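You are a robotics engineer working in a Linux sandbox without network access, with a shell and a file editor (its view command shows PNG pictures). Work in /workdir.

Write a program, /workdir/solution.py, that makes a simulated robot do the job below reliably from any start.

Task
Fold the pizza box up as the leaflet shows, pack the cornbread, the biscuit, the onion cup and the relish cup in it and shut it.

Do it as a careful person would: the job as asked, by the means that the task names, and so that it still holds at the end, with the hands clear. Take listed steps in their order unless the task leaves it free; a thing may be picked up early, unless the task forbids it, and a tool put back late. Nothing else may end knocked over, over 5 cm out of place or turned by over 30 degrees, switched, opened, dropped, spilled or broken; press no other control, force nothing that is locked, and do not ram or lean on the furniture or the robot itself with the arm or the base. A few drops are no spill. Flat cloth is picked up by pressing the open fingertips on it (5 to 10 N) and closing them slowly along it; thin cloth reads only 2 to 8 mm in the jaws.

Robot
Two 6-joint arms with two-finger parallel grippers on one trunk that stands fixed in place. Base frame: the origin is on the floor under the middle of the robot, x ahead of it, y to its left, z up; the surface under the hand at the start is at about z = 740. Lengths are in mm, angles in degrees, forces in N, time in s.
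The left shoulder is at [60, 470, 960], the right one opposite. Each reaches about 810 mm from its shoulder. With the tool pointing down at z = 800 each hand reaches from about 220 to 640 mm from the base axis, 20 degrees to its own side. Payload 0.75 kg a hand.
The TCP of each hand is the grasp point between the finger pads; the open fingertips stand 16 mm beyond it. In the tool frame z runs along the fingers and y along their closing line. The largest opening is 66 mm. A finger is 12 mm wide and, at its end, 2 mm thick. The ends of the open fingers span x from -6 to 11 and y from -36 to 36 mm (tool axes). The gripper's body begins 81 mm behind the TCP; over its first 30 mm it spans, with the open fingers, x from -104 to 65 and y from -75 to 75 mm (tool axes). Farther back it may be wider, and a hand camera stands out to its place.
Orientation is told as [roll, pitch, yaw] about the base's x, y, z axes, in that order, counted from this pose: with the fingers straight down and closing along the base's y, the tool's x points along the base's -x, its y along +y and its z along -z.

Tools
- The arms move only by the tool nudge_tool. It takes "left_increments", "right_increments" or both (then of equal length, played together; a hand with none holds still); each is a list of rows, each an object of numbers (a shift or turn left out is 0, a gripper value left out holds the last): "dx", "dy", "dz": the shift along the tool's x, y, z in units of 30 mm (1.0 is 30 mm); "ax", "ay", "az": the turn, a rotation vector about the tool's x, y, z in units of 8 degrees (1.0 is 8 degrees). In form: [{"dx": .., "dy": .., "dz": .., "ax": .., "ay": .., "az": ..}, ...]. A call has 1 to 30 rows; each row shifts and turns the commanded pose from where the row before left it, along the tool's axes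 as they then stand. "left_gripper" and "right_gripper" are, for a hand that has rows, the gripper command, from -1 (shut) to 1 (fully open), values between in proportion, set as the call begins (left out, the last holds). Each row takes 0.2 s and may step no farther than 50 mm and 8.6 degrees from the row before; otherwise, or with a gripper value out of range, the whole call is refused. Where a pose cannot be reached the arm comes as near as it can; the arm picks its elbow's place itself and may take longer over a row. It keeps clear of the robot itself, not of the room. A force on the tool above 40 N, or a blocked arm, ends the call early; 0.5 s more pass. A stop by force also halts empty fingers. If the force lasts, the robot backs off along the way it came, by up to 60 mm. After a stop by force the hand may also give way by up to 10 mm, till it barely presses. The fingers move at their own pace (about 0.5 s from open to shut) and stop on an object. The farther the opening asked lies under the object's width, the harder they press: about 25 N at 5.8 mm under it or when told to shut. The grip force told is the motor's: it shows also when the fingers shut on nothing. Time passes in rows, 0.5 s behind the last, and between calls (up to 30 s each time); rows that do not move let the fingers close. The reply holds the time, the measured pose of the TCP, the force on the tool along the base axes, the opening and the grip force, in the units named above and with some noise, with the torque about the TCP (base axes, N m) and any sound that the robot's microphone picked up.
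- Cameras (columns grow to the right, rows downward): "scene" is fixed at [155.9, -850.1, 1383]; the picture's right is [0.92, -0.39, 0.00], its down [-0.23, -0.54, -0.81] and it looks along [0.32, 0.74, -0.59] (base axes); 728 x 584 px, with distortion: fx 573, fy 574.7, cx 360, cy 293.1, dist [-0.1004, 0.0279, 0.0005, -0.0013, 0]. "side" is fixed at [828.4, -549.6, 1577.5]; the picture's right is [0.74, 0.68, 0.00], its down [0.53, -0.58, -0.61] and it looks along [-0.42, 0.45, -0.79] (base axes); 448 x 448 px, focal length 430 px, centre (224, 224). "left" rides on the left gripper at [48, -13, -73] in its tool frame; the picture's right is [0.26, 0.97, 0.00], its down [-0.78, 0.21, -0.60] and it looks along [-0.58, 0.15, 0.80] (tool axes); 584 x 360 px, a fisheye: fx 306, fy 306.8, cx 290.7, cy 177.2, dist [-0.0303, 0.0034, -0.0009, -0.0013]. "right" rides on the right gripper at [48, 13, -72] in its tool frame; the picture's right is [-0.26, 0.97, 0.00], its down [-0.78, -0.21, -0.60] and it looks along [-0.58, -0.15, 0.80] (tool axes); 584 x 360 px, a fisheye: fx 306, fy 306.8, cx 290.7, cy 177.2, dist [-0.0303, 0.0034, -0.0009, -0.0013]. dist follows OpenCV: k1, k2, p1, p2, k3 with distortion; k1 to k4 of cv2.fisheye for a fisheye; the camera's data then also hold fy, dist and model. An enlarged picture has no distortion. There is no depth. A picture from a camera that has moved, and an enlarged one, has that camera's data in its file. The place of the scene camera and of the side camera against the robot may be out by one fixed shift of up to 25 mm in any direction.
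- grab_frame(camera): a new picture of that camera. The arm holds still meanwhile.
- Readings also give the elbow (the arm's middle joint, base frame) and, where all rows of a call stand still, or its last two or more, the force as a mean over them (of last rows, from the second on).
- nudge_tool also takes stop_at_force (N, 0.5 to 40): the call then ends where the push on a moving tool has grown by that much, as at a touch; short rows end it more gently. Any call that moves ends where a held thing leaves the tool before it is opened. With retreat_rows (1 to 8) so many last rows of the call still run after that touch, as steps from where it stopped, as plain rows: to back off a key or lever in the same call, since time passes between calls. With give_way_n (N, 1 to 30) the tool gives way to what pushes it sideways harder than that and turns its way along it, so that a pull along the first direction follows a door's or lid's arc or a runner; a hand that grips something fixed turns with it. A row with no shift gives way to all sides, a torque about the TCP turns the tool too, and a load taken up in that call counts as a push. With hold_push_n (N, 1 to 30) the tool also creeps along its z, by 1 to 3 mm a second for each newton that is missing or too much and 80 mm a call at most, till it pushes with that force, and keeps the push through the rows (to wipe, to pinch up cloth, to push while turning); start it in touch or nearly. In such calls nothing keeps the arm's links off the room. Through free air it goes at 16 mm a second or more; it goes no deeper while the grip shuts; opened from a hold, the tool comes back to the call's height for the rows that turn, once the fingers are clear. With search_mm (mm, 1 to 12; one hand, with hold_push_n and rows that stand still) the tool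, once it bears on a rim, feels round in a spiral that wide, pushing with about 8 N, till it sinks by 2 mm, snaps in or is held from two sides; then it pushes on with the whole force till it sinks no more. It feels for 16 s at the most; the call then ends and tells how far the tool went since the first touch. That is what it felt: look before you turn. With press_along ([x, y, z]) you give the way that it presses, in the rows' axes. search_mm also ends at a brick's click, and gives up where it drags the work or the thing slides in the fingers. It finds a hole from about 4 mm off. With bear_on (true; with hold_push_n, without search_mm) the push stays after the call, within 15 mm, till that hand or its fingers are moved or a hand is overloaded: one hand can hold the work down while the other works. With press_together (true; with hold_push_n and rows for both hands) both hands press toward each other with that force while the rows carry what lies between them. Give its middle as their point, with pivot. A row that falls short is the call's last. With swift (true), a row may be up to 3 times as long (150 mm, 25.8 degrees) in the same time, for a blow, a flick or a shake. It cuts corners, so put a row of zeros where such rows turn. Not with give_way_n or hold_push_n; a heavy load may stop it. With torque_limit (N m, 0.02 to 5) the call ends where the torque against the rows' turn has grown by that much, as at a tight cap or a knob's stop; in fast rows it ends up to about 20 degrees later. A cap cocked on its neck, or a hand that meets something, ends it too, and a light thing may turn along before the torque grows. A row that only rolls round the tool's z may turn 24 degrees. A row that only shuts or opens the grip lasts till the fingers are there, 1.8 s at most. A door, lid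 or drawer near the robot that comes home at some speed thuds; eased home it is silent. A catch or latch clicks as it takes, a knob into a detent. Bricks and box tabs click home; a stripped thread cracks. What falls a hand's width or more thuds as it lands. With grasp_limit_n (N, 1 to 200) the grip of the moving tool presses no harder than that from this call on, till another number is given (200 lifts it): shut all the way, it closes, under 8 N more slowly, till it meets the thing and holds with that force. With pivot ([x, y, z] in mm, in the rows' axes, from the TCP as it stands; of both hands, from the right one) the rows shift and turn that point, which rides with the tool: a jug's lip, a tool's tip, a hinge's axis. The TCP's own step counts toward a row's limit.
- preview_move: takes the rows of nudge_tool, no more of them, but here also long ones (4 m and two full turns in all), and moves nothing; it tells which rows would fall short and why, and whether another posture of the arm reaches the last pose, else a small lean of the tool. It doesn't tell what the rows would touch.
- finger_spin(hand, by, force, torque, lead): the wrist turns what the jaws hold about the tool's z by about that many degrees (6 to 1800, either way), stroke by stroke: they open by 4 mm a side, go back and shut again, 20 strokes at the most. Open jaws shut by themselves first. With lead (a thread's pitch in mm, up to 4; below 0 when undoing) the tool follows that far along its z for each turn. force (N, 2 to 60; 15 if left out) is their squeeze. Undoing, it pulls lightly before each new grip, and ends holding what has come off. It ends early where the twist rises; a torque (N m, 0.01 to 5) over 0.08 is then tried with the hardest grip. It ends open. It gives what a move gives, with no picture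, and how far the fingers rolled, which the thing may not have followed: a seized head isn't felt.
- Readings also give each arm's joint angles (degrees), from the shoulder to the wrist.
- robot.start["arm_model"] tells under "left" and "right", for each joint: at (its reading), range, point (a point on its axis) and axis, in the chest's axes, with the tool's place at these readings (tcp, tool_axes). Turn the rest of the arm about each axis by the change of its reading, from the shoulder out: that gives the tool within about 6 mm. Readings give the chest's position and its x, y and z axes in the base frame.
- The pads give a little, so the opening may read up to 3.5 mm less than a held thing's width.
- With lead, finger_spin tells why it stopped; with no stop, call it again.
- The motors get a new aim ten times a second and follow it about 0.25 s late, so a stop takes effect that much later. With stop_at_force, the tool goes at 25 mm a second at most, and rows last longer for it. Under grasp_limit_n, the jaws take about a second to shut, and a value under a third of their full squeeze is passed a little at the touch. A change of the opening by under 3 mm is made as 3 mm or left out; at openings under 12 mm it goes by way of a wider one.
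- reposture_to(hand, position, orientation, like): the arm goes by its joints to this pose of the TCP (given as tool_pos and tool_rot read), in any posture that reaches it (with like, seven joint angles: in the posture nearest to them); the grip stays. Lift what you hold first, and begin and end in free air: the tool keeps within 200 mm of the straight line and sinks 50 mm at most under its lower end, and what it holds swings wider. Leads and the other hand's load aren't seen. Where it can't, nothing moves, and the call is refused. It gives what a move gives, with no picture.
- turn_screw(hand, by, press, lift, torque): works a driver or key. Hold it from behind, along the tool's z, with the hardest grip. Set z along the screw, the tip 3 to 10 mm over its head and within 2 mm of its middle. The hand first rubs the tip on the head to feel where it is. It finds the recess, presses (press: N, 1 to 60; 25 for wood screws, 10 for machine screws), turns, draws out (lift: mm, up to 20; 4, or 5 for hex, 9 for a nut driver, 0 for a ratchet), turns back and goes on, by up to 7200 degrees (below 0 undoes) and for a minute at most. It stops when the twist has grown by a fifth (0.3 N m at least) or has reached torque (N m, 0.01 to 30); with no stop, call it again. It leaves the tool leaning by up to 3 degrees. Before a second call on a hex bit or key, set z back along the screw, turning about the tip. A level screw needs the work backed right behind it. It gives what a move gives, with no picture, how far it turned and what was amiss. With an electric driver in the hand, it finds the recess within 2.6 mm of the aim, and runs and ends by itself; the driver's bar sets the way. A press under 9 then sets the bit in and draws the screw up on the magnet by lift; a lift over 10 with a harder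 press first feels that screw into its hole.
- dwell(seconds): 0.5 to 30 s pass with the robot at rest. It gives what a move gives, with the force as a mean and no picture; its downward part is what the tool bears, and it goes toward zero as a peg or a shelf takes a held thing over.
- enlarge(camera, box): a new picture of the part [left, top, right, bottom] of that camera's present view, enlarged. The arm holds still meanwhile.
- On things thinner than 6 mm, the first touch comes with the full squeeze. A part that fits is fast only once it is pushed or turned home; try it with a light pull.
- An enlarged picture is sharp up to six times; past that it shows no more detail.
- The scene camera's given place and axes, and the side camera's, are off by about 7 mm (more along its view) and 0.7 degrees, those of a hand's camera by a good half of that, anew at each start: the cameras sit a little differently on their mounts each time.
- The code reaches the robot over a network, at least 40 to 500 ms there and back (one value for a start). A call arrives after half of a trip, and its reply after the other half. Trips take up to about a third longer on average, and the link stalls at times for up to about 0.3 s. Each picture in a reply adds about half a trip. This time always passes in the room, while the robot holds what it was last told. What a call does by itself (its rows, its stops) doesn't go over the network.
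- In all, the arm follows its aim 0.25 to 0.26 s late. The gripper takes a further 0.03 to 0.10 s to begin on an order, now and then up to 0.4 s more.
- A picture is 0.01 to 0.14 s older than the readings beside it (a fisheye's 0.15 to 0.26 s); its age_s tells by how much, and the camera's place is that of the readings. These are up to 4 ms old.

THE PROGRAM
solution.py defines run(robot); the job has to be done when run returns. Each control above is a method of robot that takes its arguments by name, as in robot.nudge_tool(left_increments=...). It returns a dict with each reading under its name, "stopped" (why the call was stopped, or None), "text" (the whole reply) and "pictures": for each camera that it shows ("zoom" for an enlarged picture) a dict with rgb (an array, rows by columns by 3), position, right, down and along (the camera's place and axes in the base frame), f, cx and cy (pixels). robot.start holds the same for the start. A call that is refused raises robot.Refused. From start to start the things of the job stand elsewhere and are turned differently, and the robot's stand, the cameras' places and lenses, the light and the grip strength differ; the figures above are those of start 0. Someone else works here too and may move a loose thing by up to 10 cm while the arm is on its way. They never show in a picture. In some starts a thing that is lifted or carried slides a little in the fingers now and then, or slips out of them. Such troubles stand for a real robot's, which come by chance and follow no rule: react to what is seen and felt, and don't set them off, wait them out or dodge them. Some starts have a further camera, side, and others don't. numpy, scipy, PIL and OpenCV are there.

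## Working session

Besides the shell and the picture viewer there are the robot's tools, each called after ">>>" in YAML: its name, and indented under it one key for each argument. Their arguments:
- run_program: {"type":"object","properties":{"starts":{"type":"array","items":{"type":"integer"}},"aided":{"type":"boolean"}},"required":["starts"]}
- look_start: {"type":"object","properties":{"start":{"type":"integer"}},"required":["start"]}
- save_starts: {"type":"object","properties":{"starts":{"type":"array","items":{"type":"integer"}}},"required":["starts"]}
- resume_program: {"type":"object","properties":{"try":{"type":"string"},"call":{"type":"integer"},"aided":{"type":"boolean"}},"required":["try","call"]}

Start 0 reads:
clock: 0.0
left_tool_pos: [367.0, 200.6, 1024.4]
left_tool_rot: [0.8, 0.9, -0.1]
left_contact_force: [-0.3, -1.4, -0.5]
left_torque: [0.02, 0.04, 0.0]
left_opening: 66.0
left_grasp_force: 0.0
left_joint angles: [41.3, 10.5, 0.0, 83.3, 0.1, 87.4, 41.1]
left_elbow: [145.1, 394.9, 1243.9]
right_tool_pos: [331.9, -118.9, 1041.0]
right_tool_rot: [-1.0, 0.8, 0.3]
right_contact_force: [0.7, -0.5, 1.5]
right_torque: [0.0, 0.03, -0.02]
right_opening: 66.0
right_grasp_force: 0.1
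right_joint angles: [52.2, 17.9, 0.0, 69.5, 0.1, 93.9, 51.9]
right_elbow: [151.0, -352.0, 1226.9]
chest position: [-0.0, 0.1, 959.9]
chest axes: [[1.0, 0.0004, 0.0], [-0.0004, 1.0, 0.0], [0.0, 0.0, 1.0]]
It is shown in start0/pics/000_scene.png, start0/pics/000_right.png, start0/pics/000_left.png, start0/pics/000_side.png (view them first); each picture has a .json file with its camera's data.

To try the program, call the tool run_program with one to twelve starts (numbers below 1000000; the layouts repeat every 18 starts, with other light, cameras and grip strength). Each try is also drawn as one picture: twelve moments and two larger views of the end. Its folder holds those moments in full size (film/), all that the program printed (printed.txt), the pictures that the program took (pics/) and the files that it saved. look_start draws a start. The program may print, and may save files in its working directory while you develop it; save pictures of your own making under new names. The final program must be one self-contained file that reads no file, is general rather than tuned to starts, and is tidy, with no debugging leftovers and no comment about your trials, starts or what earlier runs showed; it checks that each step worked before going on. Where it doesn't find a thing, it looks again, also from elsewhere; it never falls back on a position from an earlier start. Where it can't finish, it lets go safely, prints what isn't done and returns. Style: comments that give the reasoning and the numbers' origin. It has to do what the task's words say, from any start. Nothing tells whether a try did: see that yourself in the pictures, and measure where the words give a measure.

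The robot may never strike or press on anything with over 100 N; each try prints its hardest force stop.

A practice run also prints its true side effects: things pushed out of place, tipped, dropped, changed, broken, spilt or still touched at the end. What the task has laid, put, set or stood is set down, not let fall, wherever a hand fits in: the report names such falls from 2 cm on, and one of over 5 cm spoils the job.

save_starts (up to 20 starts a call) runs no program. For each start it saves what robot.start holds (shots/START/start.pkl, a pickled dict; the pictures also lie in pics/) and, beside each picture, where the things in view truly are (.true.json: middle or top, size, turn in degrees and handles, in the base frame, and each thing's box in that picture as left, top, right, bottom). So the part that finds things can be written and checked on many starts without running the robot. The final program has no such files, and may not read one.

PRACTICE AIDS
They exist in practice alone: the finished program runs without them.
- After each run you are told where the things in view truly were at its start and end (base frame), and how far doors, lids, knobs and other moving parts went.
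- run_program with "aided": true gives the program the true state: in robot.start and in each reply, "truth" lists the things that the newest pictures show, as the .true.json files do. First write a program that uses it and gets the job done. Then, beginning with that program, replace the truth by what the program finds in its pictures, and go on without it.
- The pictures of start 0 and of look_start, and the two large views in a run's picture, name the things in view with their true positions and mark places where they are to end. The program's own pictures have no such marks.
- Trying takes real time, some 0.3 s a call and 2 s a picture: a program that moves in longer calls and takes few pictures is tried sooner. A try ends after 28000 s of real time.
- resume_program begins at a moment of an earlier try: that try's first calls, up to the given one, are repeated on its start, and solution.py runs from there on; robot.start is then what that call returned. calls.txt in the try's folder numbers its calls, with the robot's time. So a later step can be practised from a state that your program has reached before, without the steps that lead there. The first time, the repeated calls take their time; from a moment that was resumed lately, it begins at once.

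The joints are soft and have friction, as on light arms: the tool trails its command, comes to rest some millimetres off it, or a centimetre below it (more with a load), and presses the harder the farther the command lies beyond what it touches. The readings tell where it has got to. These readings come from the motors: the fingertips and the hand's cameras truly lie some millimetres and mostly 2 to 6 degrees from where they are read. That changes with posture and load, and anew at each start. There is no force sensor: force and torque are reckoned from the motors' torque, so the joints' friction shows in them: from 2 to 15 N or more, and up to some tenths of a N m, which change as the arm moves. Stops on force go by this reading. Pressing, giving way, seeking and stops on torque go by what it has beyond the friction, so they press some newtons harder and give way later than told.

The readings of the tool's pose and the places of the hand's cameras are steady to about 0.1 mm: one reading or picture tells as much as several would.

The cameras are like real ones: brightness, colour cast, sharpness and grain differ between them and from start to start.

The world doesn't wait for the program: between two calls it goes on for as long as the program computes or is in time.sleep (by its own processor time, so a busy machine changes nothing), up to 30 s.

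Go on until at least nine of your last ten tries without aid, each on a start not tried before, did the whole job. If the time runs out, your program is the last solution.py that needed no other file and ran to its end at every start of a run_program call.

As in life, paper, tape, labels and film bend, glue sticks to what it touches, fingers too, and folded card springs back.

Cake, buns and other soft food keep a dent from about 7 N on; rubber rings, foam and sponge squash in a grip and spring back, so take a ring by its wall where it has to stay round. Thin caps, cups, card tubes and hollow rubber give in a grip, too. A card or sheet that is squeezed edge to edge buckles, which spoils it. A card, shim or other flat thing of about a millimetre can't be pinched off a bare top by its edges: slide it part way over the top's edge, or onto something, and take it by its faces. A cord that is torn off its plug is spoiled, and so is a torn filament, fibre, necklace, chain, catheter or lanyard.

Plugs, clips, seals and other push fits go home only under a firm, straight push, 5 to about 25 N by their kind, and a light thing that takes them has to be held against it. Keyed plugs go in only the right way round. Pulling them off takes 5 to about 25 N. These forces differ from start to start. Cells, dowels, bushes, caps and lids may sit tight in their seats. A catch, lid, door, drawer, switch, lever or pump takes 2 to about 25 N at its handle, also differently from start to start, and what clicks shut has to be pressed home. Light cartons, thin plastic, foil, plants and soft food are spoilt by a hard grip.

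```bash
cd /workdir; ls -laR . | head -50; cat start0/pics/*.json; nproc; free -g; python3 -c "import cv2, scipy, numpy; print(cv2.__version__, scipy.__version__, numpy.__version__)"
```

```text
.:
total 16
drwxr-xr-x  4 agent agent 4096 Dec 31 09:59 .
drwxr-xr-x 22 root  root  4096 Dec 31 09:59 ..
drwxr-xr-x  2 agent agent 4096 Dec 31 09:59 pics
drwxr-xr-x  3 agent agent 4096 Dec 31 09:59 start0

./pics:
total 8
drwxr-xr-x 2 agent agent 4096 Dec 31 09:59 .
drwxr-xr-x 4 agent agent 4096 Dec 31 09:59 ..

./start0:
total 12
drwxr-xr-x 3 agent agent 4096 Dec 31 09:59 .
drwxr-xr-x 4 agent agent 4096 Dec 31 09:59 ..
drwxr-xr-x 2 agent agent 4096 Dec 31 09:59 pics

./start0/pics:
total 1512
drwxr-xr-x 2 agent agent   4096 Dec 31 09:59 .
drwxr-xr-x 3 agent agent   4096 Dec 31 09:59 ..
-rw-r--r-- 1 agent agent    274 Jan  1  1970 000_left.json
-rw-r--r-- 1 agent agent 288764 Jan  1  1970 000_left.png
-rw-r--r-- 1 agent agent    274 Jan  1  1970 000_right.json
-rw-r--r-- 1 agent agent 286304 Jan  1  1970 000_right.png
-rw-r--r-- 1 agent agent    275 Jan  1  1970 000_scene.json
-rw-r--r-- 1 agent agent 584166 Jan  1  1970 000_scene.png
-rw-r--r-- 1 agent agent    196 Jan  1  1970 000_side.json
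-rw-r--r-- 1 agent agent 358563 Jan  1  1970 000_side.png
{"position": [320.4, 187.3, 1097.0], "right": [-0.2542, 0.9669, 0.0177], "down": [0.7858, 0.1958, 0.5867], "along": [0.5638, 0.1631, -0.8096], "f": 306.0, "cx": 290.7, "cy": 177.2, "fy": 306.8, "dist": [-0.0303, 0.0034, -0.0009, -0.0013], "model": "fisheye", "age_s": 0.195}{"position": [284.7, -104.9, 1113.8], "right": [0.25, 0.968, -0.0207], "down": [0.7859, -0.1904, 0.5884], "along": [0.5656, -0.1634, -0.8083], "f": 306.0, "cx": 290.7, "cy": 177.2, "fy": 306.8, "dist": [-0.0303, 0.0034, -0.0009, -0.0013], "model": "fisheye", "age_s": 0.188}{"position": [155.9, -850.1, 1383.0], "right": [0.9202, -0.3914, 0.0], "down": [-0.231, -0.5432, -0.8072], "along": [0.3159, 0.7428, -0.5903], "f": 573.0, "cx": 360.0, "cy": 293.1, "fy": 574.7, "dist": [-0.1004, 0.0279, 0.0005, -0.0013, 0], "model": "radial", "age_s": 0.084}{"position": [828.4, -549.6, 1577.5], "right": [0.7373, 0.6755, 0.0], "down": [0.5328, -0.5816, -0.6147], "along": [-0.4153, 0.4532, -0.7887], "f": 429.6, "cx": 224.0, "cy": 224.0, "age_s": 0.069}2
               total        used        free      shared  buff/cache   available
Mem:               3           0           3           0           0           3
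Swap:              0           0           0
4.12.0 1.16.1 2.3.5
```

View /workdir/start0/pics/000_scene.png

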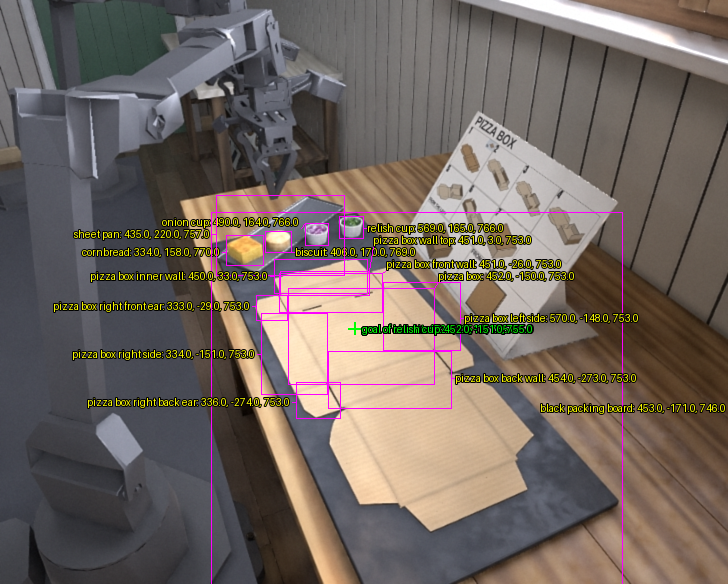

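View /workdir/start0/pics/000_right.png

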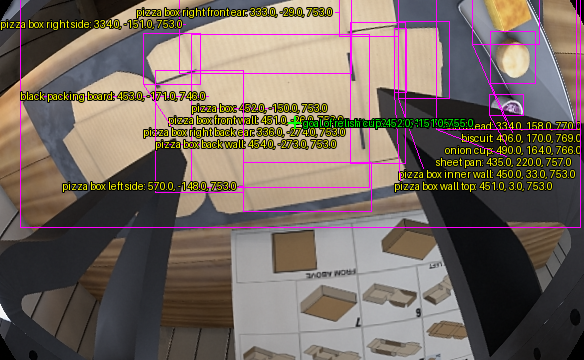

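View /workdir/start0/pics/000_left.png

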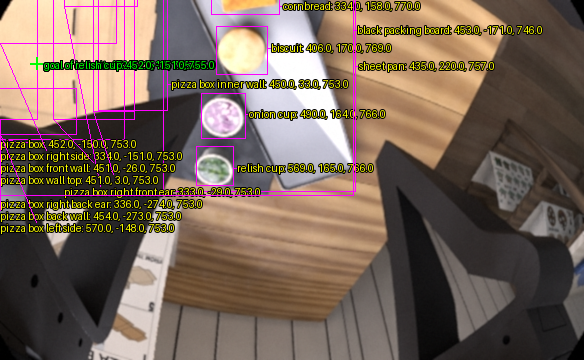

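View /workdir/start0/pics/000_side.png

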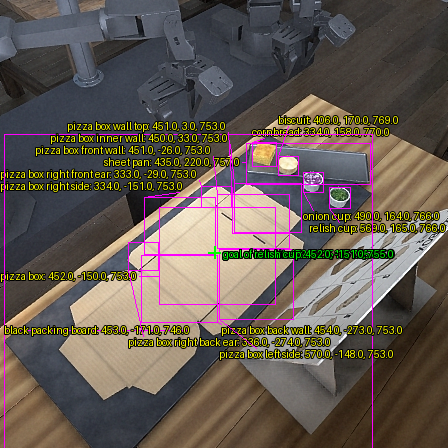

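>>> save_starts:
  starts: [0,1,2,3,4,5,6,7,8,9,10,11,12,13,14,15,16,17]

```text
shots/0: start.pkl, pics/000_scene.true.json, pics/000_right.true.json, pics/000_left.true.json, pics/000_side.true.json
shots/1: start.pkl, pics/000_scene.true.json, pics/000_right.true.json, pics/000_left.true.json, pics/000_side.true.json
shots/2: start.pkl, pics/000_scene.true.json, pics/000_right.true.json, pics/000_left.true.json, pics/000_side.true.json
shots/3: start.pkl, pics/000_scene.true.json, pics/000_right.true.json, pics/000_left.true.json, pics/000_side.true.json
shots/4: start.pkl, pics/000_scene.true.json, pics/000_right.true.json, pics/000_left.true.json, pics/000_side.true.json
shots/5: start.pkl, pics/000_scene.true.json, pics/000_right.true.json, pics/000_left.true.json, pics/000_side.true.json
shots/6: start.pkl, pics/000_scene.true.json, pics/000_right.true.json, pics/000_left.true.json, pics/000_side.true.json
shots/7: start.pkl, pics/000_scene.true.json, pics/000_right.true.json, pics/000_left.true.json, pics/000_side.true.json
shots/8: start.pkl, pics/000_scene.true.json, pics/000_right.true.json, pics/000_left.true.json, pics/000_side.true.json
shots/9: start.pkl, pics/000_scene.true.json, pics/000_right.true.json, pics/000_left.true.json, pics/000_side.true.json
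shots/10: start.pkl, pics/000_scene.true.json, pics/000_right.true.json, pics/000_left.true.json, pics/000_side.true.json
shots/11: start.pkl, pics/000_scene.true.json, pics/000_right.true.json, pics/000_left.true.json, pics/000_side.true.json
shots/12: start.pkl, pics/000_scene.true.json, pics/000_right.true.json, pics/000_left.true.json, pics/000_side.true.json
shots/13: start.pkl, pics/000_scene.true.json, pics/000_right.true.json, pics/000_left.true.json, pics/000_side.true.json
shots/14: start.pkl, pics/000_scene.true.json, pics/000_right.true.json, pics/000_left.true.json, pics/000_side.true.json
shots/15: start.pkl, pics/000_scene.true.json, pics/000_right.true.json, pics/000_left.true.json, pics/000_side.true.json
shots/16: start.pkl, pics/000_scene.true.json, pics/000_right.true.json, pics/000_left.true.json, pics/000_side.true.json
shots/17: start.pkl, pics/000_scene.true.json, pics/000_right.true.json, pics/000_left.true.json, pics/000_side.true.json
```

```bash
cd /workdir; cat > solution.py <<'E'
import pickle
def run(robot):
    print(robot.start['text'])
    print(robot.start.keys())
    print(robot.start['arm_model'])
    for t in robot.start['truth']: print(t)
    r=robot.enlarge(camera='scene', box=[400,100,630,350])
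    print(r['text'])
    r=robot.enlarge(camera='scene', box=[430,105,540,215])
    r=robot.enlarge(camera='scene', box=[500,160,620,280])
    r=robot.enlarge(camera='scene', box=[410,170,520,280])
    r=robot.enlarge(camera='scene', box=[450,220,570,340])
    r=robot.enlarge(camera='right', box=[225,200,460,360])
    r=robot.enlarge(camera='scene', box=[240,240,560,560])
    r=robot.enlarge(camera='scene', box=[240,240,440,380])
    r=robot.enlarge(camera='scene', box=[210,190,380,290])
    r=robot.enlarge(camera='side', box=[50,170,320,420])
    print([m for m in dir(robot)])
E
```

```text
(no output)
```

>>> run_program:
  starts: [0]
  aided: true

```text
start 0: the program ran to its end; ended at 3 s after 10 calls; force stops 0; side effects: none; picture: runs/002_start0/film.png
truly, at the start (base frame, mm): pizza box middle [452.0, -150.0, 753.0], turned -179.0 degrees; cornbread middle [334.0, 158.0, 770.0], turned -68.0 degrees; pizza box inside top [452.0, -151.0, 755.0], turned -179.0 degrees; biscuit middle [406.0, 170.0, 769.0], turned 103.0 degrees; onion cup middle [490.0, 164.0, 766.0], turned 91.0 degrees; relish cup middle [569.0, 165.0, 766.0], turned 91.0 degrees; sheet pan middle [435.0, 220.0, 757.0], turned 126.0 degrees; pizza box right side middle [334.0, -151.0, 753.0], turned to 0.0 degrees (shut 90.0, open 0.0); pizza box right front ear middle [333.0, -29.0, 753.0], turned to -0.0 degrees (shut 90.0, open 0.0); black packing board middle [453.0, -171.0, 746.0], turned -89.0 degrees; pizza box front wall middle [451.0, -26.0, 753.0], turned to -0.0 degrees (shut 90.0, open 0.0); pizza box right back ear middle [336.0, -274.0, 753.0], turned to 0.0 degrees (shut 90.0, open 0.0); pizza box inner wall middle [450.0, 33.0, 753.0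], turned to 0.0 degrees (shut 90.0, open 0.0); pizza box wall top middle [451.0, 3.0, 753.0], turned to -0.0 degrees (shut 90.0, open 0.0); pizza box back wall middle [454.0, -273.0, 753.0], turned to -0.0 degrees (shut 90.0, open 0.0); pizza box left side middle [570.0, -148.0, 753.0], turned to 0.0 degrees (shut 90.0, open 0.0)
truly, at the end (base frame, mm): pizza box middle [452.0, -150.0, 753.0], turned -179.0 degrees; cornbread middle [334.0, 158.0, 770.0], turned -68.0 degrees; pizza box inside top [452.0, -151.0, 755.0], turned -179.0 degrees; biscuit middle [406.0, 170.0, 769.0], turned 103.0 degrees; onion cup middle [490.0, 164.0, 766.0], turned 91.0 degrees; relish cup middle [569.0, 165.0, 766.0], turned 91.0 degrees; sheet pan middle [435.0, 220.0, 757.0], turned 126.0 degrees; pizza box right side middle [334.0, -151.0, 753.0], turned to 0.0 degrees (shut 90.0, open 0.0); pizza box right front ear middle [333.0, -29.0, 753.0], turned to -0.0 degrees (shut 90.0, open 0.0); black packing board middle [453.0, -171.0, 746.0], turned -89.0 degrees; pizza box front wall middle [451.0, -26.0, 753.0], turned to -0.0 degrees (shut 90.0, open 0.0); pizza box right back ear middle [336.0, -274.0, 753.0], turned to 0.0 degrees (shut 90.0, open 0.0); pizza box inner wall middle [450.0, 33.0, 753.0], turned to 0.0 degrees (shut 90.0, open 0.0); pizza box wall top middle [451.0, 3.0, 753.0], turned to -0.0 degrees (shut 90.0, open 0.0); pizza box back wall middle [454.0, -273.0, 753.0], turned to -0.0 degrees (shut 90.0, open 0.0); pizza box left side middle [570.0, -148.0, 753.0], turned to 0.0 degrees (shut 90.0, open 0.0)
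truly, parts that move: pizza box right side turns from 90 (shut) to 0 (open) degrees: 0 at the start, 0 to 0 on the way, 0 at the end; pizza box right front ear turns from 90 (shut) to 0 (open) degrees: -0 at the start, -0 to -0 on the way, -0 at the end; pizza box front wall turns from 90 (shut) to 0 (open) degrees: -0 at the start, -0 to -0 on the way, -0 at the end; pizza box right back ear turns from 90 (shut) to 0 (open) degrees: 0 at the start, 0 to 0 on the way, 0 at the end; pizza box inner wall turns from 90 (shut) to 0 (open) degrees: 0 at the start, 0 to 0 on the way, 0 at the end; pizza box wall top turns from 90 (shut) to 0 (open) degrees: -0 at the start, -0 to -0 on the way, -0 at the end; pizza box back wall turns from 90 (shut) to 0 (open) degrees: -0 at the start, -0 to -0 on the way, -0 at the end; pizza box left side turns from 90 (shut) to 0 (open) degrees: 0 at the start, 0 to 0 on the way, 0 at the end
'centre': [569.0, 165.0, 766.0], 'size': [49.0, 49.0, 28.0], 'yaw': 91.0, 'tilt': 0, 'foot_top_z': [752.0, 780.0]}
{'name': 'sheet pan', 'centre': [435.0, 220.0, 757.0], 'size': [110.0, 320.0, 10.0], 'yaw': 126.0, 'tilt': 0, 'foot_top_z': [752.0, 762.0]}
{'name': 'pizza box right side', 'centre': [334.0, -151.0, 753.0], 'moves': 'turns', 'axis': [-0.01, 1.0, 0.0], 'pivot': [361.0, -151.0, 753.0], 'now': 0.0, 'shut_open': [90.0, 0.0]}
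{'name': 'pizza box right front ear', 'centre': [333.0, -29.0, 753.0], 'handles': [[337.0, -6.0, 753.0]], 'moves': 'turns', 'axis': [1.0, 0.01, 0.0], 'pivot': [333.0, -58.0, 753.0], 'now': -0.0, 'shut_open': [90.0, 0.0]}
{'name': 'black packing board', 'centre': [453.0, -171.0, 746.0], 'size': [840.0, 340.0, 12.0], 'yaw': -89.0, 'tilt': 0, 'foot_top_z': [740.0, 752.0]}
{'name': 'pizza box front wall', 'centre': [451.0, -26.0, 753.0], 'moves': 'turns', 'axis': [1.0, 0.01, 0.0], 'pivot': [451.0, -53.0, 753.0], 'now': -0.0, 'shut_open': [90.0, 0.0]}
{'name': 'pizza box right back ear', 'centre': [336.0, -274.0, 753.0], 'handles': [[340.0, -296.0, 753.0]], 'moves': 'turns', 'axis': [-1.0, -0.01, 0.0], 'pivot': [335.0, -244.0, 753.0], 'now': 0.0, 'shut_open': [90.0, 0.0]}
{'name': 'pizza box inner wall', 'centre': [450.0, 33.0, 753.0], 'handles': [[450.0, 51.0, 753.0]], 'moves': 'turns', 'axis': [1.0, 0.01, 0.0], 'pivot': [451.0, 7.0, 753.0], 'now': 0.0, 'shut_open': [90.0, 0.0]}
{'name': 'pizza box wall top', 'centre': [451.0, 3.0, 753.0], 'moves': 'turns', 'axis': [1.0, 0.01, 0.0], 'pivot': [451.0, 0.0, 753.0], 'now': -0.0, 'shut_open': [90.0, 0.0]}
{'name': 'pizza box back wall', 'centre': [454.0, -273.0, 753.0], 'moves': 'turns', 'axis': [-1.0, -0.01, 0.0], 'pivot': [453.0, -246.0, 753.0], 'now': -0.0, 'shut_open': [90.0, 0.0]}
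{'name': 'pizza box left side', 'centre': [570.0, -148.0, 753.0], 'moves': 'turns', 'axis': [0.01, -1.0, 0.0], 'pivot': [544.0, -149.0, 753.0], 'now': 0.0, 'shut_open': [90.0, 0.0]}
2.26 times; it has an f, cx and cy of its own
['Refused', '__class__', '__copy__', '__deepcopy__', '__delattr__', '__dict__', '__dir__', '__doc__', '__eq__', '__firstlineno__', '__format__', '__ge__', '__getattr__', '__getattribute__', '__getstate__', '__gt__', '__hash__', '__init__', '__init_subclass__', '__le__', '__lt__', '__module__', '__ne__', '__new__', '__reduce__', '__reduce_ex__', '__repr__', '__setattr__', '__sizeof__', '__static_attributes__', '__str__', '__subclasshook__', '__weakref__', '_answer', '_n', 'start']
```

```bash
cd /workdir; ls -R runs | head -60; cat runs/002_start0/printed.txt; cat runs/002_start0/calls.txt
```

```text
runs:
002_start0

runs/002_start0:
calls.txt
film
film.png
pics
printed.txt
solution.py

runs/002_start0/film:
00_0s.png
01_0s.png
02_0s.png
03_0s.png
04_0s.png
05_0s.png
06_3s.png
07_3s.png
08_3s.png
09_3s.png
10_3s.png
11_3s.png

runs/002_start0/pics:
000_left.json
000_left.png
000_right.json
000_right.png
000_scene.json
000_scene.png
000_side.json
000_side.png
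001_zoom.json
001_zoom.png
002_zoom.json
002_zoom.png
003_zoom.json
003_zoom.png
004_zoom.json
004_zoom.png
005_zoom.json
005_zoom.png
006_zoom.json
006_zoom.png
007_zoom.json
007_zoom.png
008_zoom.json
008_zoom.png
009_zoom.json
009_zoom.png
010_zoom.json
010_zoom.png
clock: 0.0
left_tool_pos: [367.0, 200.6, 1024.4]
left_tool_rot: [0.8, 0.9, -0.1]
left_contact_force: [-0.3, -1.4, -0.5]
left_torque: [0.02, 0.04, 0.0]
left_opening: 66.0
left_grasp_force: 0.0
left_joint angles: [41.3, 10.5, 0.0, 83.3, 0.1, 87.4, 41.1]
left_elbow: [145.1, 394.9, 1243.9]
right_tool_pos: [331.9, -118.9, 1041.0]
right_tool_rot: [-1.0, 0.8, 0.3]
right_contact_force: [0.7, -0.5, 1.5]
right_torque: [0.0, 0.03, -0.02]
right_opening: 66.0
right_grasp_force: 0.1
right_joint angles: [52.2, 17.9, 0.0, 69.5, 0.1, 93.9, 51.9]
right_elbow: [151.0, -352.0, 1226.9]
chest position: [-0.0, 0.1, 959.9]
chest axes: [[1.0, 0.0004, 0.0], [-0.0004, 1.0, 0.0], [0.0, 0.0, 1.0]]
dict_keys(['stopped', 'text', 'clock', 'left_tool_pos', 'left_tool_rot', 'left_contact_force', 'left_torque', 'left_opening', 'left_grasp_force', 'left_joint angles', 'left_elbow', 'right_tool_pos', 'right_tool_rot', 'right_contact_force', 'right_torque', 'right_opening', 'right_grasp_force', 'right_joint angles', 'right_elbow', 'chest position', 'chest axes', 'truth', 'pictures', 'arm_model'])
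{'left': {'at': [41.28, 10.53, 0.0, 83.28, 0.05, 87.45, 41.07], 'range': [[-175.0, 175.0], [-104.0, 70.0], [0.0, 0.0], [2.0, 178.0], [-175.0, 175.0], [-105.0, 126.0], [-175.0, 175.0]], 'point': [[60.0, 470.0, -48.0], [60.0, 470.0, 0.0], [60.0, 470.0, 0.0], [145.2, 395.2, 284.1], [295.2, 263.6, 270.8], [370.2, 197.7, 264.1], [368.4, 199.2, 159.4]], 'axis': [[0.0, 0.0, -1.0], [0.6597, 0.7515, 0.0], [0.0, 0.0, 0.0], [0.6597, 0.7515, 0.0], [-0.7499, 0.6582, 0.0664], [0.6596, 0.7516, -0.0009], [0.0171, -0.0138, 0.9998]], 'slides': [False, False, False, False, False, False, False], 'tcp': [366.8, 200.5, 64.4], 'tool_axes': [[-0.9999, 0.0026, 0.0164], [0.0028, 0.9999, 0.0137], [-0.0163, 0.0138, -0.9998]]}, 'right': {'at': [52.21, 17.89, 0.0, 69.53, 0.08, 93.92, 51.87], 'range': [[-175.0, 175.0], [-104.0, 70.0], [0.0, 0.0], [2.0, 178.0], [-175.0, 175.0], [-105.0, 126.0], [-175.0, 175.0]], 'point': [[60.0, -470.0, -48.1], [60.0, -470.0, 0.0], [60.0, -470.0, 0.0], [151.2, -352.4, 267.2], [273.6, -194.5, 276.2], [334.8, -115.6, 280.7], [333.2, -117.4, 176.0]], 'axis': [[0.0, 0.0, 1.0], [-0.7903, 0.6128, 0.0], [0.0, 0.0, 0.0], [-0.7903, 0.6128, 0.0], [0.6121, 0.7895, 0.045], [-0.7903, 0.6127, 0.0015], [-0.0155, -0.0176, -0.9997]], 'slides': [False, False, False, False, False, False, False], 'tcp': [331.8, -119.1, 81.0], 'tool_axes': [[-0.9999, -0.0051, 0.0148], [-0.0054, 0.9998, -0.0175], [-0.0147, -0.0176, -0.9997]]}}
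{'name': 'pizza box', 'centre': [452.0, -150.0, 753.0], 'size': [183.0, 193.0, 3.0], 'yaw': -179.0, 'tilt': 0, 'foot_top_z': [752.0, 755.0]}
{'name': 'cornbread', 'centre': [334.0, 158.0, 770.0], 'size': [55.0, 50.0, 28.0], 'yaw': -68.0, 'tilt': 0, 'foot_top_z': [756.0, 784.0]}
{'name': 'pizza box inside', 'top': [452.0, -151.0, 755.0], 'size': [156.0, 156.0], 'yaw': -179.0}
{'name': 'biscuit', 'centre': [406.0, 170.0, 769.0], 'size': [52.0, 52.0, 27.0], 'yaw': 103.0, 'tilt': 0, 'foot_top_z': [756.0, 783.0]}
{'name': 'onion cup', 'centre': [490.0, 164.0, 766.0], 'size': [49.0, 49.0, 28.0], 'yaw': 91.0, 'tilt': 0, 'foot_top_z': [752.0, 780.0]}
{'name': 'relish cup', 'centre': [569.0, 165.0, 766.0], 'size': [49.0, 49.0, 28.0], 'yaw': 91.0, 'tilt': 0, 'foot_top_z': [752.0, 780.0]}
{'name': 'sheet pan', 'centre': [435.0, 220.0, 757.0], 'size': [110.0, 320.0, 10.0], 'yaw': 126.0, 'tilt': 0, 'foot_top_z': [752.0, 762.0]}
{'name': 'pizza box right side', 'centre': [334.0, -151.0, 753.0], 'moves': 'turns', 'axis': [-0.01, 1.0, 0.0], 'pivot': [361.0, -151.0, 753.0], 'now': 0.0, 'shut_open': [90.0, 0.0]}
{'name': 'pizza box right front ear', 'centre': [333.0, -29.0, 753.0], 'handles': [[337.0, -6.0, 753.0]], 'moves': 'turns', 'axis': [1.0, 0.01, 0.0], 'pivot': [333.0, -58.0, 753.0], 'now': -0.0, 'shut_open': [90.0, 0.0]}
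{'name': 'black packing board', 'centre': [453.0, -171.0, 746.0], 'size': [840.0, 340.0, 12.0], 'yaw': -89.0, 'tilt': 0, 'foot_top_z': [740.0, 752.0]}
{'name': 'pizza box front wall', 'centre': [451.0, -26.0, 753.0], 'moves': 'turns', 'axis': [1.0, 0.01, 0.0], 'pivot': [451.0, -53.0, 753.0], 'now': -0.0, 'shut_open': [90.0, 0.0]}
{'name': 'pizza box right back ear', 'centre': [336.0, -274.0, 753.0], 'handles': [[340.0, -296.0, 753.0]], 'moves': 'turns', 'axis': [-1.0, -0.01, 0.0], 'pivot': [335.0, -244.0, 753.0], 'now': 0.0, 'shut_open': [90.0, 0.0]}
{'name': 'pizza box inner wall', 'centre': [450.0, 33.0, 753.0], 'handles': [[450.0, 51.0, 753.0]], 'moves': 'turns', 'axis': [1.0, 0.01, 0.0], 'pivot': [451.0, 7.0, 753.0], 'now': 0.0, 'shut_open': [90.0, 0.0]}
{'name': 'pizza box wall top', 'centre': [451.0, 3.0, 753.0], 'moves': 'turns', 'axis': [1.0, 0.01, 0.0], 'pivot': [451.0, 0.0, 753.0], 'now': -0.0, 'shut_open': [90.0, 0.0]}
{'name': 'pizza box back wall', 'centre': [454.0, -273.0, 753.0], 'moves': 'turns', 'axis': [-1.0, -0.01, 0.0], 'pivot': [453.0, -246.0, 753.0], 'now': -0.0, 'shut_open': [90.0, 0.0]}
{'name': 'pizza box left side', 'centre': [570.0, -148.0, 753.0], 'moves': 'turns', 'axis': [0.01, -1.0, 0.0], 'pivot': [544.0, -149.0, 753.0], 'now': 0.0, 'shut_open': [90.0, 0.0]}
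2.26 times; it has an f, cx and cy of its own
['Refused', '__class__', '__copy__', '__deepcopy__', '__delattr__', '__dict__', '__dir__', '__doc__', '__eq__', '__firstlineno__', '__format__', '__ge__', '__getattr__', '__getattribute__', '__getstate__', '__gt__', '__hash__', '__init__', '__init_subclass__', '__le__', '__lt__', '__module__', '__ne__', '__new__', '__reduce__', '__reduce_ex__', '__repr__', '__setattr__', '__sizeof__', '__static_attributes__', '__str__', '__subclasshook__', '__weakref__', '_answer', '_n', 'start']
1 0.1 s enlarge
2 0.4 s enlarge
3 0.6 s enlarge
4 1.0 s enlarge
5 1.2 s enlarge
6 1.5 s enlarge
7 1.8 s enlarge
8 2.0 s enlarge
9 2.3 s enlarge
10 2.5 s enlarge
```

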